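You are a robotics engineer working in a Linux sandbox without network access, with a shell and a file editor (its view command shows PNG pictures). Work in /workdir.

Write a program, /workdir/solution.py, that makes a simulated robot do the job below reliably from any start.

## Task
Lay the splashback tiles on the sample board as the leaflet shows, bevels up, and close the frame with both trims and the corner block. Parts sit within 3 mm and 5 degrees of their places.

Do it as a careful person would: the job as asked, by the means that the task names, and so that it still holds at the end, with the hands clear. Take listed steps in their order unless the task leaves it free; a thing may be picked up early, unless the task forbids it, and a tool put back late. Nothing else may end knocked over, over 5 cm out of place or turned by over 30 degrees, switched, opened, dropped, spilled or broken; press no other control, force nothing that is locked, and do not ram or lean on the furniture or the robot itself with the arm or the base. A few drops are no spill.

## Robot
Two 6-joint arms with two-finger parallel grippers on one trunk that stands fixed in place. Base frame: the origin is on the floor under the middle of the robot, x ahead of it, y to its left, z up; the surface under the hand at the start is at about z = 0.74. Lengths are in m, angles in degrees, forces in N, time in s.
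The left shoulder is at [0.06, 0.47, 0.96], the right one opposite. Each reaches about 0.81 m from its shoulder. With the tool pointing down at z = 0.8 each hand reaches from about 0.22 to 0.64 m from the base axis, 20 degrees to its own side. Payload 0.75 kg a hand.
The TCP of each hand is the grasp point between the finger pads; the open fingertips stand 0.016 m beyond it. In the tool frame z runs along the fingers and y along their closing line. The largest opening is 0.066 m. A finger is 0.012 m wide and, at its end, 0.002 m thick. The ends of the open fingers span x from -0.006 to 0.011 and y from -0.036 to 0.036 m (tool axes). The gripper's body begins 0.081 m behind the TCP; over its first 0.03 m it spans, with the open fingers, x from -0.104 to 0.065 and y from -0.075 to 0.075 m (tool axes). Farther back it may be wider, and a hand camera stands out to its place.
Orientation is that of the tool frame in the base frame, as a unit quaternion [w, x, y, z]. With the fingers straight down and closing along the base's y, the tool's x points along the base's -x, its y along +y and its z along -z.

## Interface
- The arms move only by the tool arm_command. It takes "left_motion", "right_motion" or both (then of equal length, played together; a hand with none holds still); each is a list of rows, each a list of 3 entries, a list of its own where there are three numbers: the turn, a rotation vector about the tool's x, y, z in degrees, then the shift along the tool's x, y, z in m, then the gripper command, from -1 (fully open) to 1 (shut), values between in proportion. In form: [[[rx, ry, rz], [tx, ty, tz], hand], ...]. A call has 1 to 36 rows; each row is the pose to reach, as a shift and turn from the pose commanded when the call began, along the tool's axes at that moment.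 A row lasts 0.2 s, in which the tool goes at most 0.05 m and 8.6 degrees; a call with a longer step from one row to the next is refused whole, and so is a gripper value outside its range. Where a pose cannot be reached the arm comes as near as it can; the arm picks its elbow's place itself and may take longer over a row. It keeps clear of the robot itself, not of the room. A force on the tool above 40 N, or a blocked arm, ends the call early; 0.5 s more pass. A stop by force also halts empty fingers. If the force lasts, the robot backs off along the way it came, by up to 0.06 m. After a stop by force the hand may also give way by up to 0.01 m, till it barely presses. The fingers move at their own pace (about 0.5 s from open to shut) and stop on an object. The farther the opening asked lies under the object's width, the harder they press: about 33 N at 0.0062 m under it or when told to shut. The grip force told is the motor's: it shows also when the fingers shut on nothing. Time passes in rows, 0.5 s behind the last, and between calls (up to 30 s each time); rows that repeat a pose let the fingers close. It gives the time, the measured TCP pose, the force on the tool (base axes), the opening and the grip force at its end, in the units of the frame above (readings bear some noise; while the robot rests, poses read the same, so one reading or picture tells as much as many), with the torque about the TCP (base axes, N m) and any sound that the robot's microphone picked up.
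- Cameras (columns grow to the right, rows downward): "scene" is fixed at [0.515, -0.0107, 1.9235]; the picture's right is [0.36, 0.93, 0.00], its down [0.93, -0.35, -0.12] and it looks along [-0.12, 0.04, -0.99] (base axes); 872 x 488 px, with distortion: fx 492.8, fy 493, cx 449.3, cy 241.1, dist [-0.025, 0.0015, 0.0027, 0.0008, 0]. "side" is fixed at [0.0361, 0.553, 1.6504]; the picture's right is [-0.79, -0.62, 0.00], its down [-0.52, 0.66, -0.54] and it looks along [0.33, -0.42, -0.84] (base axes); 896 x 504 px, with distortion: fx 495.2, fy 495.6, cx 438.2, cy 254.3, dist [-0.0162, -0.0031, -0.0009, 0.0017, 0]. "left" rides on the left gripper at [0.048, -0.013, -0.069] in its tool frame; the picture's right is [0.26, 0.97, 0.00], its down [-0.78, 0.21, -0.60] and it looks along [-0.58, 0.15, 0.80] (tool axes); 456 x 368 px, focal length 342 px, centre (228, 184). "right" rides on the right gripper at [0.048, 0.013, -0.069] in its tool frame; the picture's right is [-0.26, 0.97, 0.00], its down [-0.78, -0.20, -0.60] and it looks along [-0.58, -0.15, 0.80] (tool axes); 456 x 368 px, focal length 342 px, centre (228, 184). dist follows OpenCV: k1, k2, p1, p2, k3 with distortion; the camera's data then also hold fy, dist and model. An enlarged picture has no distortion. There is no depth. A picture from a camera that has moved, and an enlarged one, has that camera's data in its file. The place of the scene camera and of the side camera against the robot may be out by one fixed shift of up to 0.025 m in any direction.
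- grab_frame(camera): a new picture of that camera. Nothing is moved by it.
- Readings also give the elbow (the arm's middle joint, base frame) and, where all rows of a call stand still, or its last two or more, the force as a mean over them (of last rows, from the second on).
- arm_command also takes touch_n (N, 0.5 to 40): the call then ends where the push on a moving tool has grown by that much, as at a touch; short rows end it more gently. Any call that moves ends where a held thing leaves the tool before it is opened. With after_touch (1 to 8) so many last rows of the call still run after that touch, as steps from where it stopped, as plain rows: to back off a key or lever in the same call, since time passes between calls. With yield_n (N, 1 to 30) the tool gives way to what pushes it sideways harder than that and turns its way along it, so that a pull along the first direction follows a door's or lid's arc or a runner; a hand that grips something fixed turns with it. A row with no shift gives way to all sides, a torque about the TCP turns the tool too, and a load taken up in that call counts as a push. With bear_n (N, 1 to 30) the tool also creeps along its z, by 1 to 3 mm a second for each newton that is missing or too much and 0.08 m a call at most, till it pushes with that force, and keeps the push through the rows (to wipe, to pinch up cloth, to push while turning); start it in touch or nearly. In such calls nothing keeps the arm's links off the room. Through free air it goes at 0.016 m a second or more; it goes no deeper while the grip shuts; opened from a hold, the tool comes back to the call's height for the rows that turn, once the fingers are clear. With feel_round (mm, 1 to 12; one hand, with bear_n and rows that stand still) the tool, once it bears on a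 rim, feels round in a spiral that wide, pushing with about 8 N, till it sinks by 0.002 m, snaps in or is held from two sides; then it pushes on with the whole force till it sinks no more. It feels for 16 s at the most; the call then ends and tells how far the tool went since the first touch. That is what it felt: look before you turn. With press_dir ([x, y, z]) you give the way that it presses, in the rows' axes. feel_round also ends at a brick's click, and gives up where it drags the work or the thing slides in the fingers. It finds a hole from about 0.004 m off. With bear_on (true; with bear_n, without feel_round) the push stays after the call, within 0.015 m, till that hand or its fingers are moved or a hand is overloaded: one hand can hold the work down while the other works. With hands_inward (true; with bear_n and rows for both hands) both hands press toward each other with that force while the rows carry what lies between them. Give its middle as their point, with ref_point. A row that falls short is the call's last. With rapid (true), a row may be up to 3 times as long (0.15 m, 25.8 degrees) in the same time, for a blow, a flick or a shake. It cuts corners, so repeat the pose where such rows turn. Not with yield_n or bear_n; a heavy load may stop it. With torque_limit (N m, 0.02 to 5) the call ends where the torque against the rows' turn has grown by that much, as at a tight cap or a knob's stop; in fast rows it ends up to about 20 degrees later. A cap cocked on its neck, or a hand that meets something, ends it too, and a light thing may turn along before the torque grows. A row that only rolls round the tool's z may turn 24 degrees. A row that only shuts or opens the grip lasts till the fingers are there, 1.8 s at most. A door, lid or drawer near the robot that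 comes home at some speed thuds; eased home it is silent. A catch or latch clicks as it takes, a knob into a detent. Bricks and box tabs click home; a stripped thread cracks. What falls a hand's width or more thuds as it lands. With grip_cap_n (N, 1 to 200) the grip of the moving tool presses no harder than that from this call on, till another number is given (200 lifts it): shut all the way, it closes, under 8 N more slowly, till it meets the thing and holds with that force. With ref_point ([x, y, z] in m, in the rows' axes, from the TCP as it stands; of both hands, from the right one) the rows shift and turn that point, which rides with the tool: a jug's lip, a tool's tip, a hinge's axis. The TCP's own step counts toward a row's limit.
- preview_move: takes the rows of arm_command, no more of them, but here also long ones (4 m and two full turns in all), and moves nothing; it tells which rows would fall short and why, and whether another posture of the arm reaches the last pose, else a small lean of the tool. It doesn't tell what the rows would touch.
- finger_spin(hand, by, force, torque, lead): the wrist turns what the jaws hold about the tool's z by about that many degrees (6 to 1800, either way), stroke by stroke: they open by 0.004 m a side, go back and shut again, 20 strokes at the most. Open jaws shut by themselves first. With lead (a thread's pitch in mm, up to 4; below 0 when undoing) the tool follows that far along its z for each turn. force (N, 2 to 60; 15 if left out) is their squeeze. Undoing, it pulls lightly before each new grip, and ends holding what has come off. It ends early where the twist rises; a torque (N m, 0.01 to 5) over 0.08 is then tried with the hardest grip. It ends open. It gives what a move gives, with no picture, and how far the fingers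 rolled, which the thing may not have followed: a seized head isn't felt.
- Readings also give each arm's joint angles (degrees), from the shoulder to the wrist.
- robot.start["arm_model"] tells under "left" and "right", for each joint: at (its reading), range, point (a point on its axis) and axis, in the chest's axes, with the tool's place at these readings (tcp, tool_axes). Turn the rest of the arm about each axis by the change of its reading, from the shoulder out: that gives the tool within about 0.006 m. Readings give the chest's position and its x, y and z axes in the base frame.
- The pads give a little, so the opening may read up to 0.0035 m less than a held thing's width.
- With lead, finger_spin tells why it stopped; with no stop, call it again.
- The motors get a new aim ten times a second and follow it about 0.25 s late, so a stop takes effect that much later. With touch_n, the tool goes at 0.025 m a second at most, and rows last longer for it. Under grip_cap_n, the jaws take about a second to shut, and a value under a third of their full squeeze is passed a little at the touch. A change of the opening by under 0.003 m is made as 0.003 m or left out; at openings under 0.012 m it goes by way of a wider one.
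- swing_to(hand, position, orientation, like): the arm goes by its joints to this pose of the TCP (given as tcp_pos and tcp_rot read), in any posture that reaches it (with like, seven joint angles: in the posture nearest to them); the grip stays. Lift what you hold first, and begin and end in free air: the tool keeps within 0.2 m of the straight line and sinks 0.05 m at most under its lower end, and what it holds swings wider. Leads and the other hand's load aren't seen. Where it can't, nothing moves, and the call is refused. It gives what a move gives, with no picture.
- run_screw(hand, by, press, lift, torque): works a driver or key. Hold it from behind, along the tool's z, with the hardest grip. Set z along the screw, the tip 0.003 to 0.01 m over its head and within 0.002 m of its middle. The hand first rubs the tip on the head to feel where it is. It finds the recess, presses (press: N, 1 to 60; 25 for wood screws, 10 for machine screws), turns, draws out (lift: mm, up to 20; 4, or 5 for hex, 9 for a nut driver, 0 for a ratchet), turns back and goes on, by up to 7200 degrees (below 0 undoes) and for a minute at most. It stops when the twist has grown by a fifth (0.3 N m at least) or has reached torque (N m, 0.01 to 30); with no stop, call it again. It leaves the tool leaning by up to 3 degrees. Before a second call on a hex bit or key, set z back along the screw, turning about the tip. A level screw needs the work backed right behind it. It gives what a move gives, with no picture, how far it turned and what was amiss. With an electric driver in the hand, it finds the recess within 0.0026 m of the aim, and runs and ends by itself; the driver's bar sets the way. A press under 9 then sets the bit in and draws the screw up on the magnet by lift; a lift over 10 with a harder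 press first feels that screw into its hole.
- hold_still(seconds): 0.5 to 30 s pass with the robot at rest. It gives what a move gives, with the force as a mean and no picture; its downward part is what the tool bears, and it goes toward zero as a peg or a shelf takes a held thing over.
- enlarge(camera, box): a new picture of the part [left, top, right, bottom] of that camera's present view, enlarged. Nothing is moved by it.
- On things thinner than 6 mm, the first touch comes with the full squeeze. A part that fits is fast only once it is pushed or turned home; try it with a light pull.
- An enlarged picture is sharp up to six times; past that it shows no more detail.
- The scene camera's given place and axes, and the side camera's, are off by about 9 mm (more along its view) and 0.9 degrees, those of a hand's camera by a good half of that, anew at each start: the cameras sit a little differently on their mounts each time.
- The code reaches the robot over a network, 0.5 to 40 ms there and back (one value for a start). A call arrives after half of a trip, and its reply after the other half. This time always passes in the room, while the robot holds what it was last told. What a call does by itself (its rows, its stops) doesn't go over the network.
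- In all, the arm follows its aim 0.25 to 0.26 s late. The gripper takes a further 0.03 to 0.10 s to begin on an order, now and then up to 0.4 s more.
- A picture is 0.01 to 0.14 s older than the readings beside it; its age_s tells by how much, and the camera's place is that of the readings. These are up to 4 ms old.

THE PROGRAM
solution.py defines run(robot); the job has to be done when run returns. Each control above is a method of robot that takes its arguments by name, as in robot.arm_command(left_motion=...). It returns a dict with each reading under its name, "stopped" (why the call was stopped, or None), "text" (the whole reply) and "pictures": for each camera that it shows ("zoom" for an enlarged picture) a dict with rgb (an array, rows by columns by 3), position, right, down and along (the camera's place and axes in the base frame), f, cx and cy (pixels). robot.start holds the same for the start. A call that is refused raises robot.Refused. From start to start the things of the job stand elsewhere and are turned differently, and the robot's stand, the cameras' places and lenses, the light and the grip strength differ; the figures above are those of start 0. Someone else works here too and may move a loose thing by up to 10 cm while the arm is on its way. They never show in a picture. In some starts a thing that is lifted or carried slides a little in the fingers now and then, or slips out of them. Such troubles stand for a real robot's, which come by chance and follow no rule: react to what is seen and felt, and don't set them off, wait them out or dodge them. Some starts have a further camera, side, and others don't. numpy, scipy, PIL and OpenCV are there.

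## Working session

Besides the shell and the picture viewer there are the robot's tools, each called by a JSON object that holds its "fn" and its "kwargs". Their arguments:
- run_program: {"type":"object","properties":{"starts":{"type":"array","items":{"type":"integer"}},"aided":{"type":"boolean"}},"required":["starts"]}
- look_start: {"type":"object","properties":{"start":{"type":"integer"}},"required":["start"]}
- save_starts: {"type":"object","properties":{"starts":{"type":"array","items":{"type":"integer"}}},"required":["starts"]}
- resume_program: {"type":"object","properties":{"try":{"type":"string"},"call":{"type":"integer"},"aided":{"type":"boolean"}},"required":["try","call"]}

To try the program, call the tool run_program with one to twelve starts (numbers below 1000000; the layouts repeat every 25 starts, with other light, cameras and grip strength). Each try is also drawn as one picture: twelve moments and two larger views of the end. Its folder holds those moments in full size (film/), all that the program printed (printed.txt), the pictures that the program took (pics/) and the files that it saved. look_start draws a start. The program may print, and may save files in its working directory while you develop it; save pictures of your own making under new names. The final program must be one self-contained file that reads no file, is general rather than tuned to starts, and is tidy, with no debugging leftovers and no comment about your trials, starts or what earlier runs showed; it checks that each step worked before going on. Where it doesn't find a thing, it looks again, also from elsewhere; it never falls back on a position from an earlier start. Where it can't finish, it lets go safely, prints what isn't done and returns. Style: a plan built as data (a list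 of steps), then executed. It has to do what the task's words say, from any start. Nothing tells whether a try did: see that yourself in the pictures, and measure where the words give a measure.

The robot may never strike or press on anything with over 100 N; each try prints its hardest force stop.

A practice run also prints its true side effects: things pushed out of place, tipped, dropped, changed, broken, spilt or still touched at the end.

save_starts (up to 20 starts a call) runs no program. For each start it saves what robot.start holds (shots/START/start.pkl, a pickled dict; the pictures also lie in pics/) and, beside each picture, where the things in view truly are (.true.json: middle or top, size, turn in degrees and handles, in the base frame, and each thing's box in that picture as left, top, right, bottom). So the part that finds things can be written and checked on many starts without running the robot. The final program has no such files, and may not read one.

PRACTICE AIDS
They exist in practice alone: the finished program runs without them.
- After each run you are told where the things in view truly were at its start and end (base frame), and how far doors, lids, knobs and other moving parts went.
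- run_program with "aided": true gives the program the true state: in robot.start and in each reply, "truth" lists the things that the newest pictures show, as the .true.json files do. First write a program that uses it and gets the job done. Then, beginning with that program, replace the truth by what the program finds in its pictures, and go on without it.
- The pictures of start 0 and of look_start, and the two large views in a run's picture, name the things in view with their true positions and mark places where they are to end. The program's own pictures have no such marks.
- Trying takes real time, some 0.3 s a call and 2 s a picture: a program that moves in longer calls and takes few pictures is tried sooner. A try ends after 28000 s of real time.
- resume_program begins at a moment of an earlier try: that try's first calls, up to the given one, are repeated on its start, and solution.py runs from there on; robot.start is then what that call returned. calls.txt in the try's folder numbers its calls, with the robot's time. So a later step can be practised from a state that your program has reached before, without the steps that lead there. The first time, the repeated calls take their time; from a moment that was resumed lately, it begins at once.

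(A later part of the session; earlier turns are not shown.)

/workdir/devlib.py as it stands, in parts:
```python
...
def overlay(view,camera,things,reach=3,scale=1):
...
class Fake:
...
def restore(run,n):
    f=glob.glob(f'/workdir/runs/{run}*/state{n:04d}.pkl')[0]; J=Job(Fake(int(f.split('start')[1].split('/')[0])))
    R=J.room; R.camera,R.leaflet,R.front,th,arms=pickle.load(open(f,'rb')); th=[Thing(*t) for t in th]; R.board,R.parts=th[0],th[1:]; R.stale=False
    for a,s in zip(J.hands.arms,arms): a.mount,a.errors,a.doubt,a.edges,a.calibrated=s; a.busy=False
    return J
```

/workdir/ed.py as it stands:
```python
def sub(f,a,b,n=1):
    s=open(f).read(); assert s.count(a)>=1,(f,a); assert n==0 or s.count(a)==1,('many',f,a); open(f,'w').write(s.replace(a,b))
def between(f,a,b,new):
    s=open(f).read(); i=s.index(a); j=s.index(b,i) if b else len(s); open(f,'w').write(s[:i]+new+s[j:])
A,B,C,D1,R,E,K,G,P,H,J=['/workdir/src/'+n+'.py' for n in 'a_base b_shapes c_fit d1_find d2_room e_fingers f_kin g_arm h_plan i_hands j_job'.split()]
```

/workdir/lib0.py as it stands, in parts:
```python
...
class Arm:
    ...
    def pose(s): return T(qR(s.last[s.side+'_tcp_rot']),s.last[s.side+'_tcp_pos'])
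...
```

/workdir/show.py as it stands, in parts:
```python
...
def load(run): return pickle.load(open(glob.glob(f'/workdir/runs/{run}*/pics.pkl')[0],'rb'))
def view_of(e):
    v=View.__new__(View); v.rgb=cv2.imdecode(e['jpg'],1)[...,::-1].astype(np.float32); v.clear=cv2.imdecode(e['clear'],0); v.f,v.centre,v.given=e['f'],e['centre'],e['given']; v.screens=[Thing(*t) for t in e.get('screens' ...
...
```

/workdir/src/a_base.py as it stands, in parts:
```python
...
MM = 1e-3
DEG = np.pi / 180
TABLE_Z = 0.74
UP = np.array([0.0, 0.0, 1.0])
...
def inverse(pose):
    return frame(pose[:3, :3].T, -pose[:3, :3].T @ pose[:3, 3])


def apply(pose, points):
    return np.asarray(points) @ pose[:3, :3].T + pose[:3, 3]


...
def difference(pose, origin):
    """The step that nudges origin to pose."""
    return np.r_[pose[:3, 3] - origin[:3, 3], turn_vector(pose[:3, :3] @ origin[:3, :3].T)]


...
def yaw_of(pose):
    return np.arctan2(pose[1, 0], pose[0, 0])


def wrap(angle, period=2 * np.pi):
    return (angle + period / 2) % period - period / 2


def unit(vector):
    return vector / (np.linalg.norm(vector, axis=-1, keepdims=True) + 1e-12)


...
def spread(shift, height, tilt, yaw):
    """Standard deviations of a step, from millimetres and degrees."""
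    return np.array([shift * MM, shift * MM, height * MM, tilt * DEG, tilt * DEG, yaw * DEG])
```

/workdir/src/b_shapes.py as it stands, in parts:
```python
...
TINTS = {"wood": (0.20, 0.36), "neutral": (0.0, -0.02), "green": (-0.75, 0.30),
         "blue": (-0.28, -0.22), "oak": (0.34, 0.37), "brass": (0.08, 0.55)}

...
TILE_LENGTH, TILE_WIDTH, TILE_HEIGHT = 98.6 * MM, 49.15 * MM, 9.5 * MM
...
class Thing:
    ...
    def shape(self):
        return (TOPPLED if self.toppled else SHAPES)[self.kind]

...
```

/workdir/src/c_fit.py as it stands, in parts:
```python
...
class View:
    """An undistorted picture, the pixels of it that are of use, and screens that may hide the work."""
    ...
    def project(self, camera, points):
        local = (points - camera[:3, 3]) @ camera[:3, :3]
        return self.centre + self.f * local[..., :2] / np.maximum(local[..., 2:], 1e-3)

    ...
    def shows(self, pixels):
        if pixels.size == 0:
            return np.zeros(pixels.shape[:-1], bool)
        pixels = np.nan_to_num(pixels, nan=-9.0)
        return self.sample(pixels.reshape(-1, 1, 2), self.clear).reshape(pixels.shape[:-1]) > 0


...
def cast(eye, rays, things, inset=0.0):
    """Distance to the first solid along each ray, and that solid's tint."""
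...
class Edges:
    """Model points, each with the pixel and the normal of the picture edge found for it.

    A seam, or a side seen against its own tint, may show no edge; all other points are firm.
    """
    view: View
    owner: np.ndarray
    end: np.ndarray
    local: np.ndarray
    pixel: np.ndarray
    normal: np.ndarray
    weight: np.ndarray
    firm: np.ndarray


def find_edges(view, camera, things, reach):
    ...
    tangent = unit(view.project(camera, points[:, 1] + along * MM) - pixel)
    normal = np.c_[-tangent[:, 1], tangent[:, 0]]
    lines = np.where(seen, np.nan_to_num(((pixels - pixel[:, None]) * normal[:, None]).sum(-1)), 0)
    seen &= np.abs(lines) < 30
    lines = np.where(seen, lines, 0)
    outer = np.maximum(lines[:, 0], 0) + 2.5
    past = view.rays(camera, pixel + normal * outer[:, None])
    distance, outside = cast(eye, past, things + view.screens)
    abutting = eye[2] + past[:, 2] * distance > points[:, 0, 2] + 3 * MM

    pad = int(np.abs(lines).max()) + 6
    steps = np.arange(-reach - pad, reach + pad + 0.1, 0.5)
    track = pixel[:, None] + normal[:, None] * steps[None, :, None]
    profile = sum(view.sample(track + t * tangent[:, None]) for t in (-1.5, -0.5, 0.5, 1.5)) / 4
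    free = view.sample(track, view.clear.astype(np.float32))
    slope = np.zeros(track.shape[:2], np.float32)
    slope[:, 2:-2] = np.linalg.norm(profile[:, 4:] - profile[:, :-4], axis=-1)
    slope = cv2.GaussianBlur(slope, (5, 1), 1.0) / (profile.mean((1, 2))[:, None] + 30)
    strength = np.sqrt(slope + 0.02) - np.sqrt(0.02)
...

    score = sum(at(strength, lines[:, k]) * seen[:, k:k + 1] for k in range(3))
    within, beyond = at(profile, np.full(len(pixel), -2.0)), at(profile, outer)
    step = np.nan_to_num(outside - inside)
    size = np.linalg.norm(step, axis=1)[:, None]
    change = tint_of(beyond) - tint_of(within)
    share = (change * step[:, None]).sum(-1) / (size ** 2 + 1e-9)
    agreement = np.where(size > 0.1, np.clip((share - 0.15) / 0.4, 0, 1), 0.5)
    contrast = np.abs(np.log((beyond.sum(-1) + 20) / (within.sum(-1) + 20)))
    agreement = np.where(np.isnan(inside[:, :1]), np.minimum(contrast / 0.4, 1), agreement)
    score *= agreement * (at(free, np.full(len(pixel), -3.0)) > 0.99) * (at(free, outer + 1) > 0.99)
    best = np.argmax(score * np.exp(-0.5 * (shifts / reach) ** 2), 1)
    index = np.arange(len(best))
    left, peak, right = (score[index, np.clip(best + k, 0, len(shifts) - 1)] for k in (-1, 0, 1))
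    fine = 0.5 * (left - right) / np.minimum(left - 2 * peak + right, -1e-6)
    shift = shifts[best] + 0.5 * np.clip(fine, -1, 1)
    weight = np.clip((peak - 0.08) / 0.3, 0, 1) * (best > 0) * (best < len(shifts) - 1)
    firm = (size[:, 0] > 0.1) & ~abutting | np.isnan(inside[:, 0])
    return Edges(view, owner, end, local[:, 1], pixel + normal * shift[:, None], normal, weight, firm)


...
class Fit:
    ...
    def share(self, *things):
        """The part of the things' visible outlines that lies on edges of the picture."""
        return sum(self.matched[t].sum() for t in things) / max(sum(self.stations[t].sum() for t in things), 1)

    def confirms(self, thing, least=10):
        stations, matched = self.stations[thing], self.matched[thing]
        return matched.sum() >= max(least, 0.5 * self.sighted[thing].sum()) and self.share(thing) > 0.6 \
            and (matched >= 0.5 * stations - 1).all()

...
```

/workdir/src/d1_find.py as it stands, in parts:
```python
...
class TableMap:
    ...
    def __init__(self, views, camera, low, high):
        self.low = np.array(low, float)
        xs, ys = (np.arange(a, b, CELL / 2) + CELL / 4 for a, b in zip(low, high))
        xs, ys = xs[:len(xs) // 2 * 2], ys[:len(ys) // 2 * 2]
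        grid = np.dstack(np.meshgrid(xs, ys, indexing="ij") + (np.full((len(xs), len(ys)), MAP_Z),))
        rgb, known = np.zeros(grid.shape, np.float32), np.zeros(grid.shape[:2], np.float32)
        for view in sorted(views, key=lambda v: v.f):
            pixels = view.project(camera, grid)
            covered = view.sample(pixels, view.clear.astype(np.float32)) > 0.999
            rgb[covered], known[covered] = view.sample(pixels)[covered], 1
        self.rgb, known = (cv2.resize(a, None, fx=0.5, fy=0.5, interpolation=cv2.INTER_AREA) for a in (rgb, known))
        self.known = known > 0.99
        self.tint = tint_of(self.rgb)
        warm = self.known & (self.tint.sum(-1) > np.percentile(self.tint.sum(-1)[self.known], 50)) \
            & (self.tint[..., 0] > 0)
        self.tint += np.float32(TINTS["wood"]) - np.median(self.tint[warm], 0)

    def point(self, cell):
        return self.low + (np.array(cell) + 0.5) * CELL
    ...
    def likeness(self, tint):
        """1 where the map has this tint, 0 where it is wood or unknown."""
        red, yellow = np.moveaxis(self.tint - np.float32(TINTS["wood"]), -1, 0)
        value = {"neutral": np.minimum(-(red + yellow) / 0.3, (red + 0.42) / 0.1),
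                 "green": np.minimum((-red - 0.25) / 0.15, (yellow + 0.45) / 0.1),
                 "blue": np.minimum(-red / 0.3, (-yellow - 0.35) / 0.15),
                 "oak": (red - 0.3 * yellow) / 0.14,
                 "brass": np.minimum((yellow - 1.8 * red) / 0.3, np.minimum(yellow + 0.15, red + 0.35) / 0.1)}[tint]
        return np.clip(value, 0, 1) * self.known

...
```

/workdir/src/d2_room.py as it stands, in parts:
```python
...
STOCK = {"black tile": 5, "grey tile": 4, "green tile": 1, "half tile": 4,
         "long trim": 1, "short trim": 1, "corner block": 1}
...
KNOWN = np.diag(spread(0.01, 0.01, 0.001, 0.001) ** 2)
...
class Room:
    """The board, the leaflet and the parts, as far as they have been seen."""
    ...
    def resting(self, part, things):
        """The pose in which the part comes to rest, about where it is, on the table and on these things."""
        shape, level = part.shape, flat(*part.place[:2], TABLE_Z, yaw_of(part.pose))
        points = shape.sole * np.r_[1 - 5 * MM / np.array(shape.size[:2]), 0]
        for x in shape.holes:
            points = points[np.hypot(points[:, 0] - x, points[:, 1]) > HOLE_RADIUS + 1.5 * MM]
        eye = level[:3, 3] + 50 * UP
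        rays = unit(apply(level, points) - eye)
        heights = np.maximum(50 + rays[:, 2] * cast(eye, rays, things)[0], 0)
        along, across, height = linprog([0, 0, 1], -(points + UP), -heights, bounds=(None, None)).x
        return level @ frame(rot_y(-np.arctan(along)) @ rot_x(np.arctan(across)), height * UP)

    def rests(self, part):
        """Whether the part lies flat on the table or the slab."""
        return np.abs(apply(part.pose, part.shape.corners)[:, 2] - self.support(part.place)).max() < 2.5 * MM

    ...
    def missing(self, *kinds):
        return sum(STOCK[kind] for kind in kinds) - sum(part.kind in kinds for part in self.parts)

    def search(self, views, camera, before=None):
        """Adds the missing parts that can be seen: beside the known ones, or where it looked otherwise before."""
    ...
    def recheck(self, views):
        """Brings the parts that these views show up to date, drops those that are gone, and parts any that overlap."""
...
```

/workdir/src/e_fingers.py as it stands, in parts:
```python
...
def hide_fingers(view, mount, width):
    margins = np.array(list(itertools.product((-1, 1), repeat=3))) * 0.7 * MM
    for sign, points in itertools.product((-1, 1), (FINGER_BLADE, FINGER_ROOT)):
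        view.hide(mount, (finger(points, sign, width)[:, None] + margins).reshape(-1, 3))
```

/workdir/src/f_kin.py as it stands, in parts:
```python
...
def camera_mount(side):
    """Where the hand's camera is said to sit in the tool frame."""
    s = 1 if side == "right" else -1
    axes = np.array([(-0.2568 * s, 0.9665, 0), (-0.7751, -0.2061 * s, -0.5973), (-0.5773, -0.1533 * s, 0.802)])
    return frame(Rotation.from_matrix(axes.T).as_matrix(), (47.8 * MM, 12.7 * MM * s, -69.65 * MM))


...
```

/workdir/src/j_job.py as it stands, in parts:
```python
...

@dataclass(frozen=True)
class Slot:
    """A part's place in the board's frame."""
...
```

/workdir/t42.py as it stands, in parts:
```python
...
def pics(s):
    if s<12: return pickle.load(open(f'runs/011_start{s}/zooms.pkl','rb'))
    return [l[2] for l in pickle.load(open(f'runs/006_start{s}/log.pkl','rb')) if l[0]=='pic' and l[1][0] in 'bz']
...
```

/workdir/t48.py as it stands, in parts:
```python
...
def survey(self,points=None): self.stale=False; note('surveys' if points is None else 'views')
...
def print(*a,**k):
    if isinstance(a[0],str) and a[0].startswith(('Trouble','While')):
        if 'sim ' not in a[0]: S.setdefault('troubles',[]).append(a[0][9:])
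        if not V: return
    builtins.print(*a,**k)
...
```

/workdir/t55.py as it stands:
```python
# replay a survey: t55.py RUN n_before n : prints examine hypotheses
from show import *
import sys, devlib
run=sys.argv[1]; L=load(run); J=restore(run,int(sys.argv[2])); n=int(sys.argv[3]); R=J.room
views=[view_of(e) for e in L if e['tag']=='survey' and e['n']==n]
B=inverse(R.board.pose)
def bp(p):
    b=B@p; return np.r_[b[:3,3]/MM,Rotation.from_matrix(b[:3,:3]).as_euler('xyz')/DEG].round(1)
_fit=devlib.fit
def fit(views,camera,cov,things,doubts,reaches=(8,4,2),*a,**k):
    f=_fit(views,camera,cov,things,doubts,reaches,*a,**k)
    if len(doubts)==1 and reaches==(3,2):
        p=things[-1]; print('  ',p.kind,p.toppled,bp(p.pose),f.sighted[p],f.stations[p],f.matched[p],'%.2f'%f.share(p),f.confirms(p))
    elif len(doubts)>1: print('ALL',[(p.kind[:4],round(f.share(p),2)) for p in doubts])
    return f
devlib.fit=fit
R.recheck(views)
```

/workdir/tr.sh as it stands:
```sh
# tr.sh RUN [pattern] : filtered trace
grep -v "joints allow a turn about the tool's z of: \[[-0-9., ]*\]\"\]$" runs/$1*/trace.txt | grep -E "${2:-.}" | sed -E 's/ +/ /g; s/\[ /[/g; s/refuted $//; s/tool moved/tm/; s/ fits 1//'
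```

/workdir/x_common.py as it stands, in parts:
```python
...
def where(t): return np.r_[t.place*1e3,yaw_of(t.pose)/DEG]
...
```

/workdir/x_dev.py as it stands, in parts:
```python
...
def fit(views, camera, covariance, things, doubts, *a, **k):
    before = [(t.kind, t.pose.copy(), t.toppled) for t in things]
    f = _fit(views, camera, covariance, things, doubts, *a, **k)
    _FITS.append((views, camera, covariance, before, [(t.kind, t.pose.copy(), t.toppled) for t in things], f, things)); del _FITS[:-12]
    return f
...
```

```bash
cd /workdir && bash tr.sh 034_start134 "SCOUT|scout|look#|CARRY" | awk '$2>=1030 && $2<=1125' | cut -c1-150; python3 show.py 034_start134 322r 323r
```

```text
1798.7 1032 SCOUT 
1837.4 1034 look#298 False share 0.00 of 0 tm [-0. 0. -0.] [0. -0. -0.] 
1841.5 1037 look#299 False share 0.00 of 0 tm [-0. 0. -0.] [0. -0. -0.] 
1845.8 1040 look#300 False share 0.00 of 0 tm [-0. 0. -0.] [0. -0. -0.] 
1852.0 1043 look#301 True share 0.97 of 292 tm [0.2 0.2 0.4] [0.1 -0.1 0. ] 
1852.0 1044 scout: []
1852.0 1044 CARRY right corner block [331.2 -319.6 740. ] cost 0.2 tilt 0 off 0 spots 4
1856.7 1046 look#302 True share 0.97 of 159 tm [-0.1 -0.3 0.1] [-0.1 0. -0. ] corner block [12. 16.] [12. 16.] vs guess [-0. 0. -0. 0. 0. -2.5] b(-321
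1864.8 1052 look#303 True share 0.84 of 131 tm [0.6 -0.3 -0.1] [-0. -0. -0.] corner block [2. 15.] [2. 15.] vs guess [0.7 -0.5 0. 0. -0.5 -0.1] b(-207
1865.9 1054 look#304 True share 0.91 of 111 tm [-0.2 0.2 0.1] [-0. -0. 0.] corner block [2. 15.] [2. 15.] vs guess [-0.2 0.2 0.2 0.1 -0.2 -0. ] b(-204
1869.4 1058 look#305 True share 0.96 of 82 tm [0.1 0.1 -0.1] [-0. 0. 0.] corner block [2. 15.] [2. 15.] vs guess [0.5 -0.1 -0.6 -0. -0.4 -0.1] b(-206.
1877.1 1078 SCOUT 
1898.3 1080 look#322 False share 0.00 of 0 tm [-0.4 0. -0.1] [0. 0. 0.] 
1898.3 1081 scout: []
1898.3 1081 CARRY right corner block [437.3 -660.2 740. ] cost 0.6 tilt 30 off 0 spots 240
1917.0 1083 look#323 False fits 8 share 0.13 of 15 tm [-0. 0. -0.] [0. 0. 0.] corner block [0. 2.] [8. 7.] vs guess [0. 0. -0. 0. 0. -0.] b(-215.8 -79
1928.4 1103 SCOUT 
1944.3 1105 look#339 False share 0.00 of 0 tm [-0. 0. -0.] [0. 0. 0.] 
1948.5 1108 look#340 False share 0.00 of 0 tm [-0. 0. -0.] [0. 0. 0.] 
1953.0 1111 look#341 False share 0.00 of 0 tm [-0. 0. -0.] [0. 0. 0.] 
1959.2 1114 look#342 True share 0.97 of 293 tm [0.1 0.2 0.3] [0.1 -0.1 0. ] 
1962.8 1117 look#343 True share 0.96 of 192 tm [-0.2 0.1 -0. ] [0. 0.1 -0. ] 
1967.2 1120 look#344 True share 1.00 of 156 tm [-0.2 -0.1 0.1] [-0. -0. -0.] 
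1971.9 1123 look#345 True share 0.95 of 1086 tm [2. 0.6 -0.1] [0. 0.2 -0.1] 
1971.9 1124 scout: []
```

View /workdir/v/a.jpg

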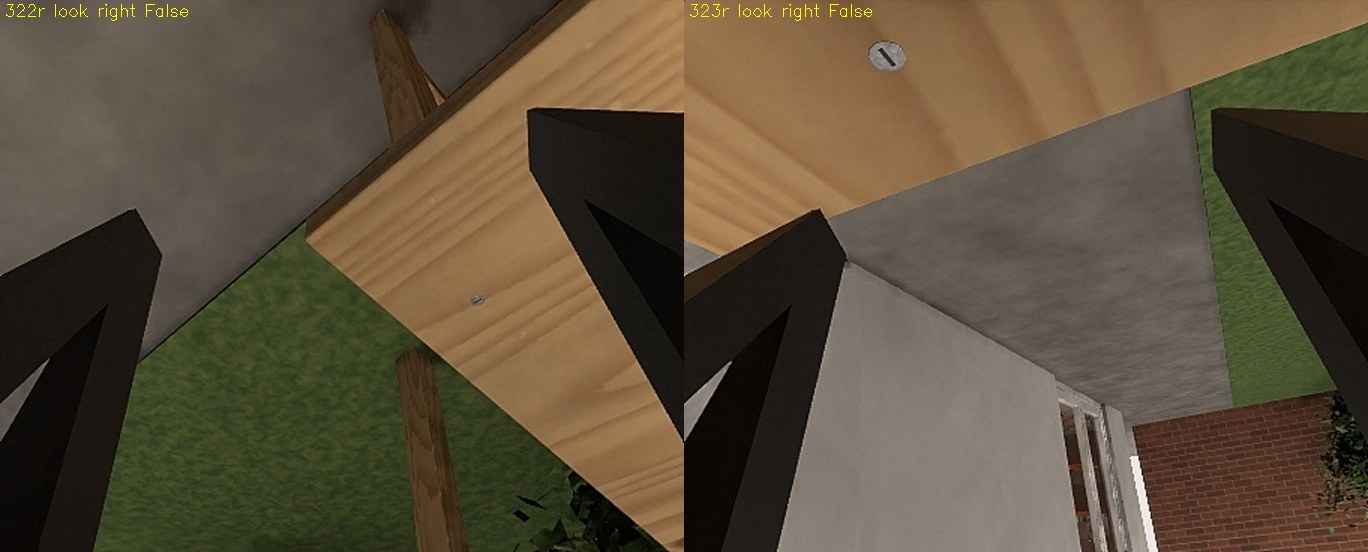

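```bash
cd /workdir && cp -r src v/src_034 && python3 - <<'EOF'
from ed import *
sub(C,'''@dataclass
class Edges:''','''def tops(points, things):
    """The height of the things over these points, or 0 where there is none."""
    eye = points.mean(0) + 50 * UP
    rays = unit(points - eye)
    return np.maximum(eye[2] + rays[:, 2] * cast(eye, rays, things)[0], 0)


@dataclass
class Edges:''')
sub(C,'''    A seam, or a side seen against its own tint, may show no edge; all other points are firm.''',
'''    A seam, a narrow gap, or a side seen against its own tint may show no edge; all other points are firm.''')
sub(C,'''    abutting = eye[2] + past[:, 2] * distance > points[:, 0, 2] + 3 * MM
''','''    abutting = eye[2] + past[:, 2] * distance > points[:, 0, 2] + 3 * MM
    shaded = ~abutting & (tops(points[:, 0] + np.cross(along, UP) * 3.5 * MM, things) > points[:, 0, 2] + 3 * MM)
''')
sub(C,'''    contrast = np.abs(np.log((beyond.sum(-1) + 20) / (within.sum(-1) + 20)))
    agreement = np.where(np.isnan(inside[:, :1]), np.minimum(contrast / 0.4, 1), agreement)
''','''    brighter = np.log((within.sum(-1) + 20) / (beyond.sum(-1) + 20))
    glare = (inside == TINTS["brass"]).all(1)[:, None] * np.clip(brighter / 0.2 - 0.3, 0, 1)
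    agreement = np.maximum(agreement, np.maximum(glare, 0.5 * shaded[:, None]))
    agreement = np.where(np.isnan(inside[:, :1]), np.minimum(np.abs(brighter) / 0.4, 1), agreement)
''')
sub(C,"firm = (size[:, 0] > 0.1) & ~abutting | np.isnan","firm = (size[:, 0] > 0.1) & ~abutting & ~shaded | np.isnan")
sub(R,'''        eye = level[:3, 3] + 50 * UP
        rays = unit(apply(level, points) - eye)
        heights = np.maximum(50 + rays[:, 2] * cast(eye, rays, things)[0], 0)
''','''        heights = np.maximum(tops(apply(level, points), things) - TABLE_Z, 0)
''')
sub(D1,'''        self.tint += np.float32(TINTS["wood"]) - np.median(self.tint[warm], 0)
''','''        self.tint += np.float32(TINTS["wood"]) - np.median(self.tint[warm], 0)
        self.shine = np.log((self.rgb.sum(-1) + 20) / (np.median(self.rgb[warm].sum(-1)) + 20))
''')
sub(D1,'''        """1 where the map has this tint, 0 where it is wood or unknown."""
        red, yellow = np.moveaxis(self.tint - np.float32(TINTS["wood"]), -1, 0)
''','''        """1 where the map has this tint, 0 where it is wood or unknown; glare may bleach brass."""
        red, yellow = np.moveaxis(self.tint - np.float32(TINTS["wood"]), -1, 0)
        brass = np.min([(yellow - 1.8 * red) / 0.3, yellow / 0.1 + 1.5, red / 0.1 + 3.5, self.shine / 0.2 + 3], 0)
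''')
sub(D1,'''"brass": np.minimum((yellow - 1.8 * red) / 0.3, np.minimum(yellow + 0.15, red + 0.35) / 0.1)}[tint]''',
'''"brass": np.maximum(brass, np.minimum(-red, self.shine) / 0.13)}[tint]''')
EOF
cat > t58.py <<'EOF'
# regression on cached surveys: first survey from scratch, and recheck of later full surveys
from show import *
import sys,time
mode=sys.argv[1]; seen=set()
for c in sorted(glob.glob('v/sv_*.pkl'),reverse=True)[int(sys.argv[2])::int(sys.argv[3])]:
    run=c[5:-4]; s=int(run.split('start')[1])
    if len(sys.argv)>4 and not any(a in run for a in sys.argv[4:]): continue
    S=pickle.load(open(c,'rb'))
    if not S: continue
    for n in sorted(S)[:1] if mode=='first' else sorted(S)[1:]:
        es=S[n]; views=[view_of(e) for e in es]; old=[Thing(*t) for t in es[0]['after']]
        if mode=='first':
            if s in seen: continue
            seen.add(s); R=Room(Fake(s)); R.camera=es[0]['given'].copy()
            for v in views: v.clear[:]=1
            R.photograph=lambda *a:views; R.survey()
            T=R.board.pose@inverse(old[0].pose)
        else:
            R=restore(run,n).room; R.recheck(views); T=np.eye(4)
            if R.missing(*STOCK): R.search(views,R.camera)
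        out=[]
        for p in R.parts:
            d,o=min(((np.linalg.norm((T@o.pose)[:3,3]-p.place),o) for o in old if o.kind==p.kind),key=lambda x:x[0],default=(9,None))
            a=o and abs(wrap(yaw_of(T@o.pose)-yaw_of(p.pose),p.shape.period))/DEG
            if d>0.6*MM or a>(4 if p.kind=='corner block' else 0.8) or p.toppled or not R.rests(p): out.append('%s d %.1f a %.1f %s%s'%(p.kind,d/MM,a or 0,'TOPPLED'*p.toppled,'' if R.rests(p) else 'ASKEW'))
        f=fit(views,R.camera,KNOWN,R.things,{},(2,)); low=[(p.kind,round(float(f.share(p)),2)) for p in R.parts if f.share(p)<0.75 or not f.confirms(p)]
        miss=[k for k in STOCK if R.missing(k)]
        print(run,n,'ok' if not(out or low or miss) else (out,'low',low,'missing',miss),flush=True)
EOF
python3 t58.py first 0 1 034_start134; python3 t58.py later 0 1 034_start134
```

```text
034_start134 17 (['long trim d 547.2 a 87.5 ', 'corner block d 1083.9 a 2.7 '], 'low', [('long trim', 0.61)], 'missing', ['short trim'])
034_start134 324 (['black tile d 0.6 a 0.0 ', 'corner block d 9000.0 a 0.0 '], 'low', [], 'missing', ['long trim'])
034_start134 573 (['corner block d 9000.0 a 0.0 '], 'low', [], 'missing', ['long trim'])
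034_start134 739 (['corner block d 9000.0 a 0.0 '], 'low', [], 'missing', ['long trim'])
034_start134 786 (['corner block d 9000.0 a 0.0 '], 'low', [], 'missing', ['long trim'])
034_start134 937 (['corner block d 9000.0 a 0.0 '], 'low', [], 'missing', ['long trim'])
034_start134 983 (['corner block d 9000.0 a 0.0 '], 'low', [], 'missing', ['long trim'])
034_start134 998 (['corner block d 4.3 a 0.5 TOPPLED'], 'low', [('corner block', 0.61)], 'missing', ['long trim'])
034_start134 1032 (['corner block d 9000.0 a 0.0 '], 'low', [], 'missing', [])
034_start134 1078 (['half tile d 8.8 a 0.0 ', 'corner block d 9000.0 a 0.0 TOPPLEDASKEW'], 'low', [('corner block', 0.72)], 'missing', [])
034_start134 1103 (['half tile d 8.8 a 0.1 ', 'corner block d 9000.0 a 0.0 '], 'low', [], 'missing', [])
034_start134 1229 (['black tile d 1.3 a 0.0 ', 'grey tile d 1.3 a 2.2 ', 'half tile d 0.3 a 0.1 ASKEW'], 'low', [], 'missing', [])
034_start134 1244 (['black tile d 1.2 a 0.0 ', 'long trim d 0.8 a 0.0 ', 'grey tile d 1.6 a 2.7 ', 'half tile d 11.3 a 0.2 '], 'low', [], 'missing', [])
034_start134 1259 (['black tile d 1.2 a 0.0 ', 'long trim d 0.8 a 0.0 ', 'grey tile d 1.6 a 2.7 ', 'half tile d 11.3 a 0.1 '], 'low', [], 'missing', [])
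034_start134 1274 (['black tile d 1.3 a 0.0 ', 'long trim d 1.0 a 0.0 ', 'grey tile d 1.7 a 2.8 ', 'half tile d 0.2 a 0.1 ASKEW'], 'low', [], 'missing', [])
034_start134 1289 (['black tile d 1.2 a 0.0 ', 'long trim d 0.8 a 0.0 ', 'grey tile d 1.6 a 2.7 ', 'half tile d 0.3 a 0.2 ASKEW'], 'low', [], 'missing', [])
034_start134 1336 (['black tile d 1.2 a 0.0 ', 'long trim d 0.9 a 0.0 ', 'grey tile d 1.7 a 2.7 ', 'half tile d 0.3 a 0.1 ASKEW'], 'low', [], 'missing', [])
034_start134 1351 (['black tile d 1.3 a 0.0 ', 'long trim d 1.2 a 0.0 ', 'grey tile d 1.9 a 2.9 ', 'half tile d 0.2 a 0.1 ASKEW'], 'low', [], 'missing', [])
```

```bash
cd /workdir && cat > t59.py <<'EOF'
from show import *
import sys,devlib
run,n,kind=sys.argv[1],int(sys.argv[2]),sys.argv[3]
es=pickle.load(open(f'v/sv_{run}.pkl','rb'))[n]; views=[view_of(e) for e in es]; R=restore(run,n).room
p=[t for t in R.parts if t.kind==kind][0]
f=fit(views,R.camera,KNOWN,R.things,{},(2,)); print(f.sighted[p],f.stations[p],f.matched[p],f.confirms(p))
ims=[]
for v in views:
    px=v.project(R.camera,p.place)
    if v.shows(px[None]).all(): ims.append(overlay(v,R.camera,R.things,2,1.4))
cv2.imwrite('v/a.jpg',ims[0],[1,90])
EOF
python3 t59.py 034_start134 324 "long trim"; bash tr.sh 034_start134 "CARRY.*trim" | cut -c1-150
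```

```text
[570.  66.] [570.  66.] [309.  41.] False
1727.8 998 CARRY right long trim [376.2 -44.8 740. ] cost 0.0 tilt 0 off 0 spots 120
1990.3 1130 CARRY right long trim [523.2 -270.6 740. ] cost 2.1 tilt 12 off 0 spots 4
2063.2 1173 CARRY right short trim [754.5 -393.4 740. ] cost 3.4 tilt 37 off 0 spots 4
```

View /workdir/v/a.jpg

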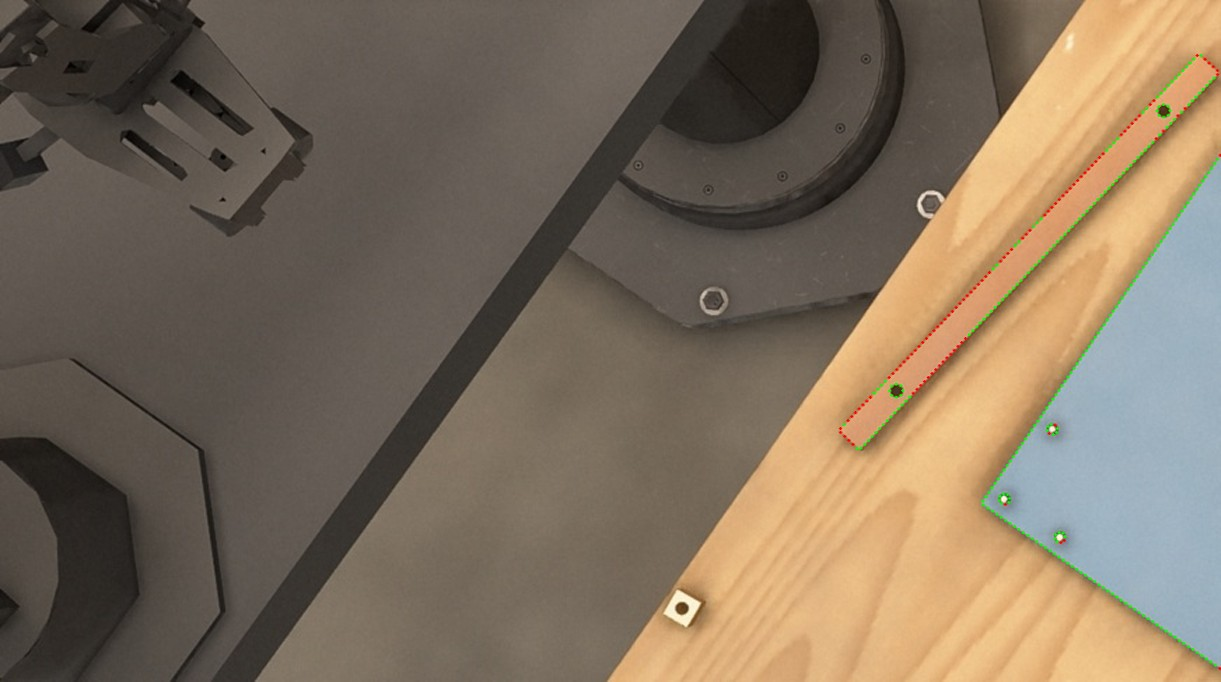

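```bash
cd /workdir && cat > t60.py <<'EOF'
from show import *
import sys,devlib
CAND=[(0.34,0.37),(0.33,0.32),(0.33,0.29),(0.32,0.26),(0.33,0.22)]
seen=set(); rows=[]; names=[]; fals=[]
for c in sorted(glob.glob('v/sv_*.pkl'),reverse=True):
    run=c[5:-4]; s=int(run.split('start')[1])
    if s in seen: continue
    seen.add(s); S=pickle.load(open(c,'rb'))
    if not S: continue
    es=S[min(S)]; views=[view_of(e) for e in es]; th=[Thing(*t) for t in es[0]['after']]; cam=es[0]['camera']
    tr=[t for t in th if t.kind.endswith('trim')]; r=[]; fa=[]
    for k in CAND:
        TINTS['oak']=k; f=fit(views,cam,KNOWN,th,{},(2,)); r.append([f.share(t) for t in tr])
    for j,t in enumerate(tr): rows.append([x[j] for x in r]); names.append((run,t.kind))
rows=np.array(rows); print(rows.mean(0),np.percentile(rows,10,axis=0),rows.min(0))
for k in np.argsort(rows[:,0])[:10]: print(names[k],rows[k])
EOF
python3 t60.py & cat > t61.py <<'EOF'
from show import *
import sys,devlib
CAND=[(0.34,0.37),(0.33,0.32),(0.33,0.29),(0.32,0.26),(0.33,0.22)]
rows=[];names=[]
for d in sorted(glob.glob('runs/03[234]*/pics.pkl')):
    L=pickle.load(open(d,'rb'))
    for i,e in enumerate(L):
        if e['tag'].startswith('look') and e['tag'].endswith('True') and e['after'][-1][0].endswith('trim') and i>len(L)*0.7:
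            v=view_of(e); th=[Thing(*t) for t in e['after']]; r=[]
            for k in CAND:
                TINTS['oak']=k; f=fit([v],e['camera'],KNOWN,th,{},(2,)); r.append(f.share(th[-1]))
            if f.stations[th[-1]].sum()>15: rows.append(r); names.append((d.split('/')[1],i))
rows=np.array(rows); print('hand',len(rows),rows.mean(0),np.percentile(rows,10,axis=0),rows.min(0))
for k in np.argsort(rows.min(1))[:10]: print(names[k],rows[k])
EOF
python3 t61.py > v/t61.txt; wait; cat v/t61.txt
```

```text
[0.91 0.96 0.94 0.87 0.73] [0.77 0.92 0.87 0.71 0.48] [0.51 0.82 0.79 0.64 0.36]
('034_start134', 'long trim') [0.51 0.89 0.93 0.95 0.92]
('026_start37', 'long trim') [0.57 0.92 0.94 0.95 0.93]
('034_start126', 'long trim') [0.67 0.92 0.94 0.94 0.91]
('024_start116', 'long trim') [0.69 0.95 0.96 0.95 0.91]
('034_start135', 'long trim') [0.69 0.9  0.91 0.89 0.83]
('032_start121', 'long trim') [0.71 0.95 0.96 0.96 0.93]
('032_start119', 'long trim') [0.72 0.96 0.97 0.96 0.92]
('032_start113', 'long trim') [0.75 0.92 0.92 0.91 0.85]
('032_start115', 'long trim') [0.76 0.94 0.95 0.96 0.93]
('019_start0', 'long trim') [0.77 0.91 0.94 0.93 0.87]
hand 219 [0.92 0.92 0.89 0.8  0.69] [0.84 0.84 0.78 0.54 0.3 ] [0.75 0.74 0.61 0.34 0.19]
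('034_start126', 205) [1.   0.96 0.81 0.41 0.19]
('034_start126', 210) [0.9  0.85 0.61 0.34 0.22]
('034_start141', 232) [0.89 0.87 0.87 0.71 0.24]
('034_start141', 233) [0.87 0.87 0.79 0.63 0.24]
('032_start117', 185) [0.91 0.88 0.86 0.72 0.26]
('034_start125', 206) [0.93 0.93 0.81 0.57 0.26]
('034_start141', 236) [0.87 0.89 0.82 0.53 0.26]
('034_start130', 209) [0.85 0.85 0.79 0.59 0.26]
('034_start133', 220) [0.88 0.88 0.76 0.53 0.27]
('034_start133', 219) [0.9  0.9  0.88 0.69 0.27]
```

```bash
cd /workdir && python3 - <<'EOF'
from ed import *
import glob
sub('src/b_shapes.py','"oak": (0.34, 0.37)','"oak": (0.33, 0.32)')
EOF
python3 t58.py first 0 1 034_start134; python3 t55.py 034_start134 1063 1078 | cut -c1-150 | sed 's/np.float64//g'| head; python3 t55.py 034_start134 1229 1229 | sed 's/np.float64//g' | grep -v trim | head -24;  python3 t55.py 034_start134 1199 1229 | sed 's/np.float64//g' | grep -v trim | head -24
```

```text
034_start134 17 (['corner block d 1083.8 a 2.7 '], 'low', [], 'missing', [])
ALL [('blac', (1.0)), ('blac', (1.0)), ('grey', (1.0)), ('blac', (0.99)), ('gree', (1.0)), ('half', 
ALL [('blac', (1.0)), ('blac', (1.0)), ('grey', (1.0)), ('blac', (1.0)), ('gree', (1.0)), ('shor', (0.85)), ('half', (1.0)), ('grey', (1.0)), ('half', (1.0)), ('blac', (0.99)), ('long', (0.95)), ('grey', (1.0)), ('corn', (1.0)), ('blac', (1.0)), ('half', (1.0)), ('grey', (1.0)), ('half', (0.8))]
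   half tile False [-166.4  -25.4   15.1   -4.1   -4.    -0.1] [78. 78.] [71. 78.] [71. 52.] 0.83 True
   half tile False [-166.4  -25.5   15.3   -4.2   -3.5   -0.1] [78. 78.] [74. 78.] [74. 52.] 0.83 True
   half tile False [-166.5  -25.5   15.1   -4.2   -3.2   -0.1] [78. 78.] [74. 78.] [74. 52.] 0.83 True
   half tile False [-166.4  -34.5   20.4  -11.3   -1.     0.8] [72. 78.] [72. 76.] [26. 52.] 0.53 False
   half tile False [-166.4  -25.4   15.1   -4.1   -3.9   -0. ] [78. 78.] [71. 78.] [71. 52.] 0.83 True
   half tile False [-173.9  -24.5   11.6   -0.     0.    -0. ] [71. 78.] [70. 74.] [70. 74.] 1.00 True
ALL [('blac', (1.0)), ('blac', (1.0)), ('grey', (1.0)), ('blac', (1.0)), ('gree', (1.0)), ('shor', (0.85)), ('half', (1.0)), ('grey', (1.0)), ('half', (1.0)), ('blac', (0.98)), ('long', (0.95)), ('corn', (1.0)), ('blac', (1.0)), ('half', (1.0)), ('half', (1.0)), ('grey', (1.0)), ('grey', (1.0))]
```

```bash
cd /workdir && (python3 t58.py first 0 1 > v/first.txt 2>&1 &) ; (python3 t58.py later 0 1 034_ 033_ 032_ 030_ > v/later.txt 2>&1 &) ; bash tr.sh 034_start135 "DO |PRINT|survey|CARRY|PUSH|BEAR_ON|look#|TAKE|settle" | awk '$2>=575 && $2<=660' | sed -E 's/laid: .* 5:/ 5:/' | cut -c1-210
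```

```text
1047.7 579 survey: pics to #130; 17 parts, missing [];  5:1.4,1.3/0.0 6:1.4,0.9/-0.0
1047.7 579 DO ('check', ['the half tile in row 2, place 1'])
1047.7 588 survey: pics to #139; 17 parts, missing [];  5:1.4,1.3/0.0 6:1.4,0.9/-0.0
1047.7 588 DO ('lay', ['the black tile in row 3, place 1'])
1047.7 588 CARRY left black tile [783.1 434.3 740. ] cost 1.8 tilt 37 off 0 spots 57
1061.9 590 look#140 True share 0.99 of 91 tm [0.1 -0.1 1.5] [-0. -0.1 -0.1] black tile [58. 26.] [58. 26.] vs guess [0.5 3.1 -0. -0. -0. 0.2] b(105.9 310.5 0.0 | 0.0 -0.0 -13.1) 
1061.9 590 TAKE 
1064.5 592 PRINT Trouble: the black tile has gone from under the hand.
1073.9 605 survey: pics to #149; 17 parts, missing [];  5:1.4,1.3/0.0 6:1.4,0.9/-0.0
1073.9 605 CARRY left black tile [783.1 434.3 740. ] cost 2.0 tilt 43 off 0 spots 57
1085.4 607 look#150 True share 0.94 of 106 tm [-0.2 -0.5 0.3] [-0. 0. -0.] black tile [58. 21.] [58. 26.] vs guess [0.2 1. -0. -0. -0. -0. ] b(105.6 308.4 0.0 | 0.0 -0.0 -13.3) 
1085.4 607 TAKE 
1087.6 609 PRINT Trouble: the black tile has gone from under the hand.
1096.9 622 survey: pics to #159; 17 parts, missing [];  5:1.4,1.3/0.0 6:1.4,0.9/-0.0
1096.9 622 CARRY left black tile [783.1 434.3 740. ] cost 2.3 tilt 37 off 0 spots 57
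1108.8 624 look#160 True share 1.00 of 91 tm [0.1 0.3 0.5] [0.1 -0.1 0. ] black tile [58. 26.] [58. 26.] vs guess [0.5 2.9 -0. -0. -0. 0.2] b(105.9 310.4 0.0 | 0.0 -0.0 -13.1) 
1108.8 624 TAKE 
1111.5 626 PRINT Trouble: the black tile has gone from under the hand.
1120.7 639 survey: pics to #169; 17 parts, missing [];  5:1.4,1.3/0.0 6:1.4,0.9/-0.0
1120.7 639 CARRY left black tile [783.1 434.3 740. ] cost 2.5 tilt 35 off 0 spots 57
1137.1 642 look#170 True share 0.88 of 95 tm [-0.6 -1.1 0.3] [-0.1 0. -0.1] black tile [55. 13.] [55. 13.] vs guess [-0.3 1.5 -0. 0. -0. 0.4] b(105.1 309.0 0.0 | -0.0 0.0 167.1) 
1137.1 642 TAKE 
1138.7 644 settle x0 [-0.2 -1.4] -> [-0.2 -1.4]
1145.6 648 look#171 True share 0.95 of 119 tm [0.5 -0.3 -0.3] [0. -0. 0.1] black tile [37. 13.] [42. 13.] vs guess [0.4 -0.5 -0.7 0.4 0.1 0. ] b(-138.2 -54.0 37.1 | 0.3 -0.9 89.8) slot[-14. -4.1 25.5] max 26.4 
1146.7 649 settle x0 [-0.5 -0.2 -0.2 -0.2] -> [-0.5 -0.2 -0.2 -0.2]
1158.5 655 survey: pics to #172; 17 parts, missing [];  5:1.4,1.3/0.0 6:1.5,0.9/-0.0 7:-10.9,-3.9/-0.5
1158.5 655 PUSH left black tile shift [16.3 4.1 0. ] tilt 25 cost 0.3 expect slot[1.2 0.7 -0. ] max 1.2
1166.2 657 look#173 True share 0.96 of 503 tm [-0.2 1.9 -0.2] [0. 0.1 0.1] 
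1168.4 659 settle x1 [0.5 2. ] -> [1.4 -0.4]
```

```bash
cd /workdir && ls runs/034_start135/pics | wc -l; ls runs/034_start135/pics | sed -n 1,6p; grep -c grab_frame runs/034_start135/calls.txt; awk '$1<=592' runs/034_start135/calls.txt | grep -cE "grab_frame|enlarge"; ls runs/034_start135/pics | tail -3
```

```text
698
000_left.json
000_left.png
000_right.json
000_right.png
000_scene.json
000_scene.png
157
156
992_zoom.png
994_right.json
994_right.png
```

```bash
cd /workdir && ls runs/034_start135/pics | grep -E "^(59[0-3]|60[7-9]|62[4-6]|64[2-4])_.*png"; python3 - <<'EOF'
import cv2,glob,numpy as np
fs=[f for n in (590,592,609,644) for f in glob.glob(f'runs/034_start135/pics/{n}_left.png')]
print(fs)
if fs: cv2.imwrite('v/a.jpg',np.hstack([cv2.imread(f) for f in fs]),[1,88])
EOF
```

```text
591_right.png
[]
```

```bash
cd /workdir && ls runs/034_start135/pics | grep png | sort -n | awk -F_ '$1>=520 && $1<=700' | grep -v zoom | tr '\n' ' '; cat runs/034_start135/pics/591_right.json | head -c 600; sed -n 588,594p runs/034_start135/calls.txt
```

```text
525_right.png 536_left.png 538_left.png 543_left.png 553_right.png 565_right.png 577_right.png 589_right.png 591_right.png 595_right.png 604_right.png 618_right.png 638_left.png 640_left.png 656_left.png 658_left.png 673_left.png 675_left.png 692_left.png 694_left.png 698_left.png {"position": [0.6136, -0.3838, 0.8461], "right": [0.9319, 0.3495, 0.0968], "down": [0.1159, -0.5399, 0.8338], "along": [0.3437, -0.7658, -0.5436], "f": 341.5, "cx": 228.0, "cy": 184.0, "age_s": 0.117}588 1050.2 s enlarge
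589 1061.9 s arm_command
590 1061.9 s grab_frame
591 1064.5 s arm_command
592 1064.5 s grab_frame
593 1065.5 s arm_command
594 1066.2 s swing_to
```

```bash
cd /workdir && cat > t62.py <<'EOF'
from show import *
import sys
run='034_start135'; L=load(run); ims=[]
def pic(n):
    j=json.load(open(f'runs/{run}/pics/{n}_left.json')); j['rgb']=cv2.imread(f'runs/{run}/pics/{n}_left.png')[...,::-1]; return View(j)
for i,a,b in ((140,638,640),(150,656,658),(170,692,694)):
    e=L[i]; va,vb=pic(a),pic(b); mount,width,side=e['extra']; th=[Thing(*t) for t in e['after']]
    cam=e['camera']@inverse(mount)@camera_mount(side)@inverse(va.given)@vb.given@inverse(camera_mount(side))@mount
    hide_fingers(vb,mount,TILE_WIDTH+11*MM); vb.screens=[Thing(*t) for t in e['screens']]
    cov=np.diag(spread(1,1,0.3,0.3)**2); f=fit([vb],cam,cov,th,{}); p=th[-1]; print(f.sighted[p],f.stations[p],f.matched[p],difference(f.camera,cam)*1e3)
    ims.append(np.vstack([overlay(view_of(e),e['camera'],th,2),overlay(vb,cam,th,2)]))
cv2.imwrite('v/a.jpg',np.hstack(ims),[1,90])
EOF
python3 t62.py
```

```text
[38. 13.] [38. 13.] [ 0. 11.] [-0.07  0.02 -0.12  0.13  0.61  0.01]
[37. 13.] [37. 13.] [ 0. 11.] [-0.13  0.03 -0.28 -0.29  1.45  0.31]
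[58. 26.] [58. 26.] [ 0. 24.] [ 0.17 -0.04  0.45 -0.64 -0.99  3.01]
```

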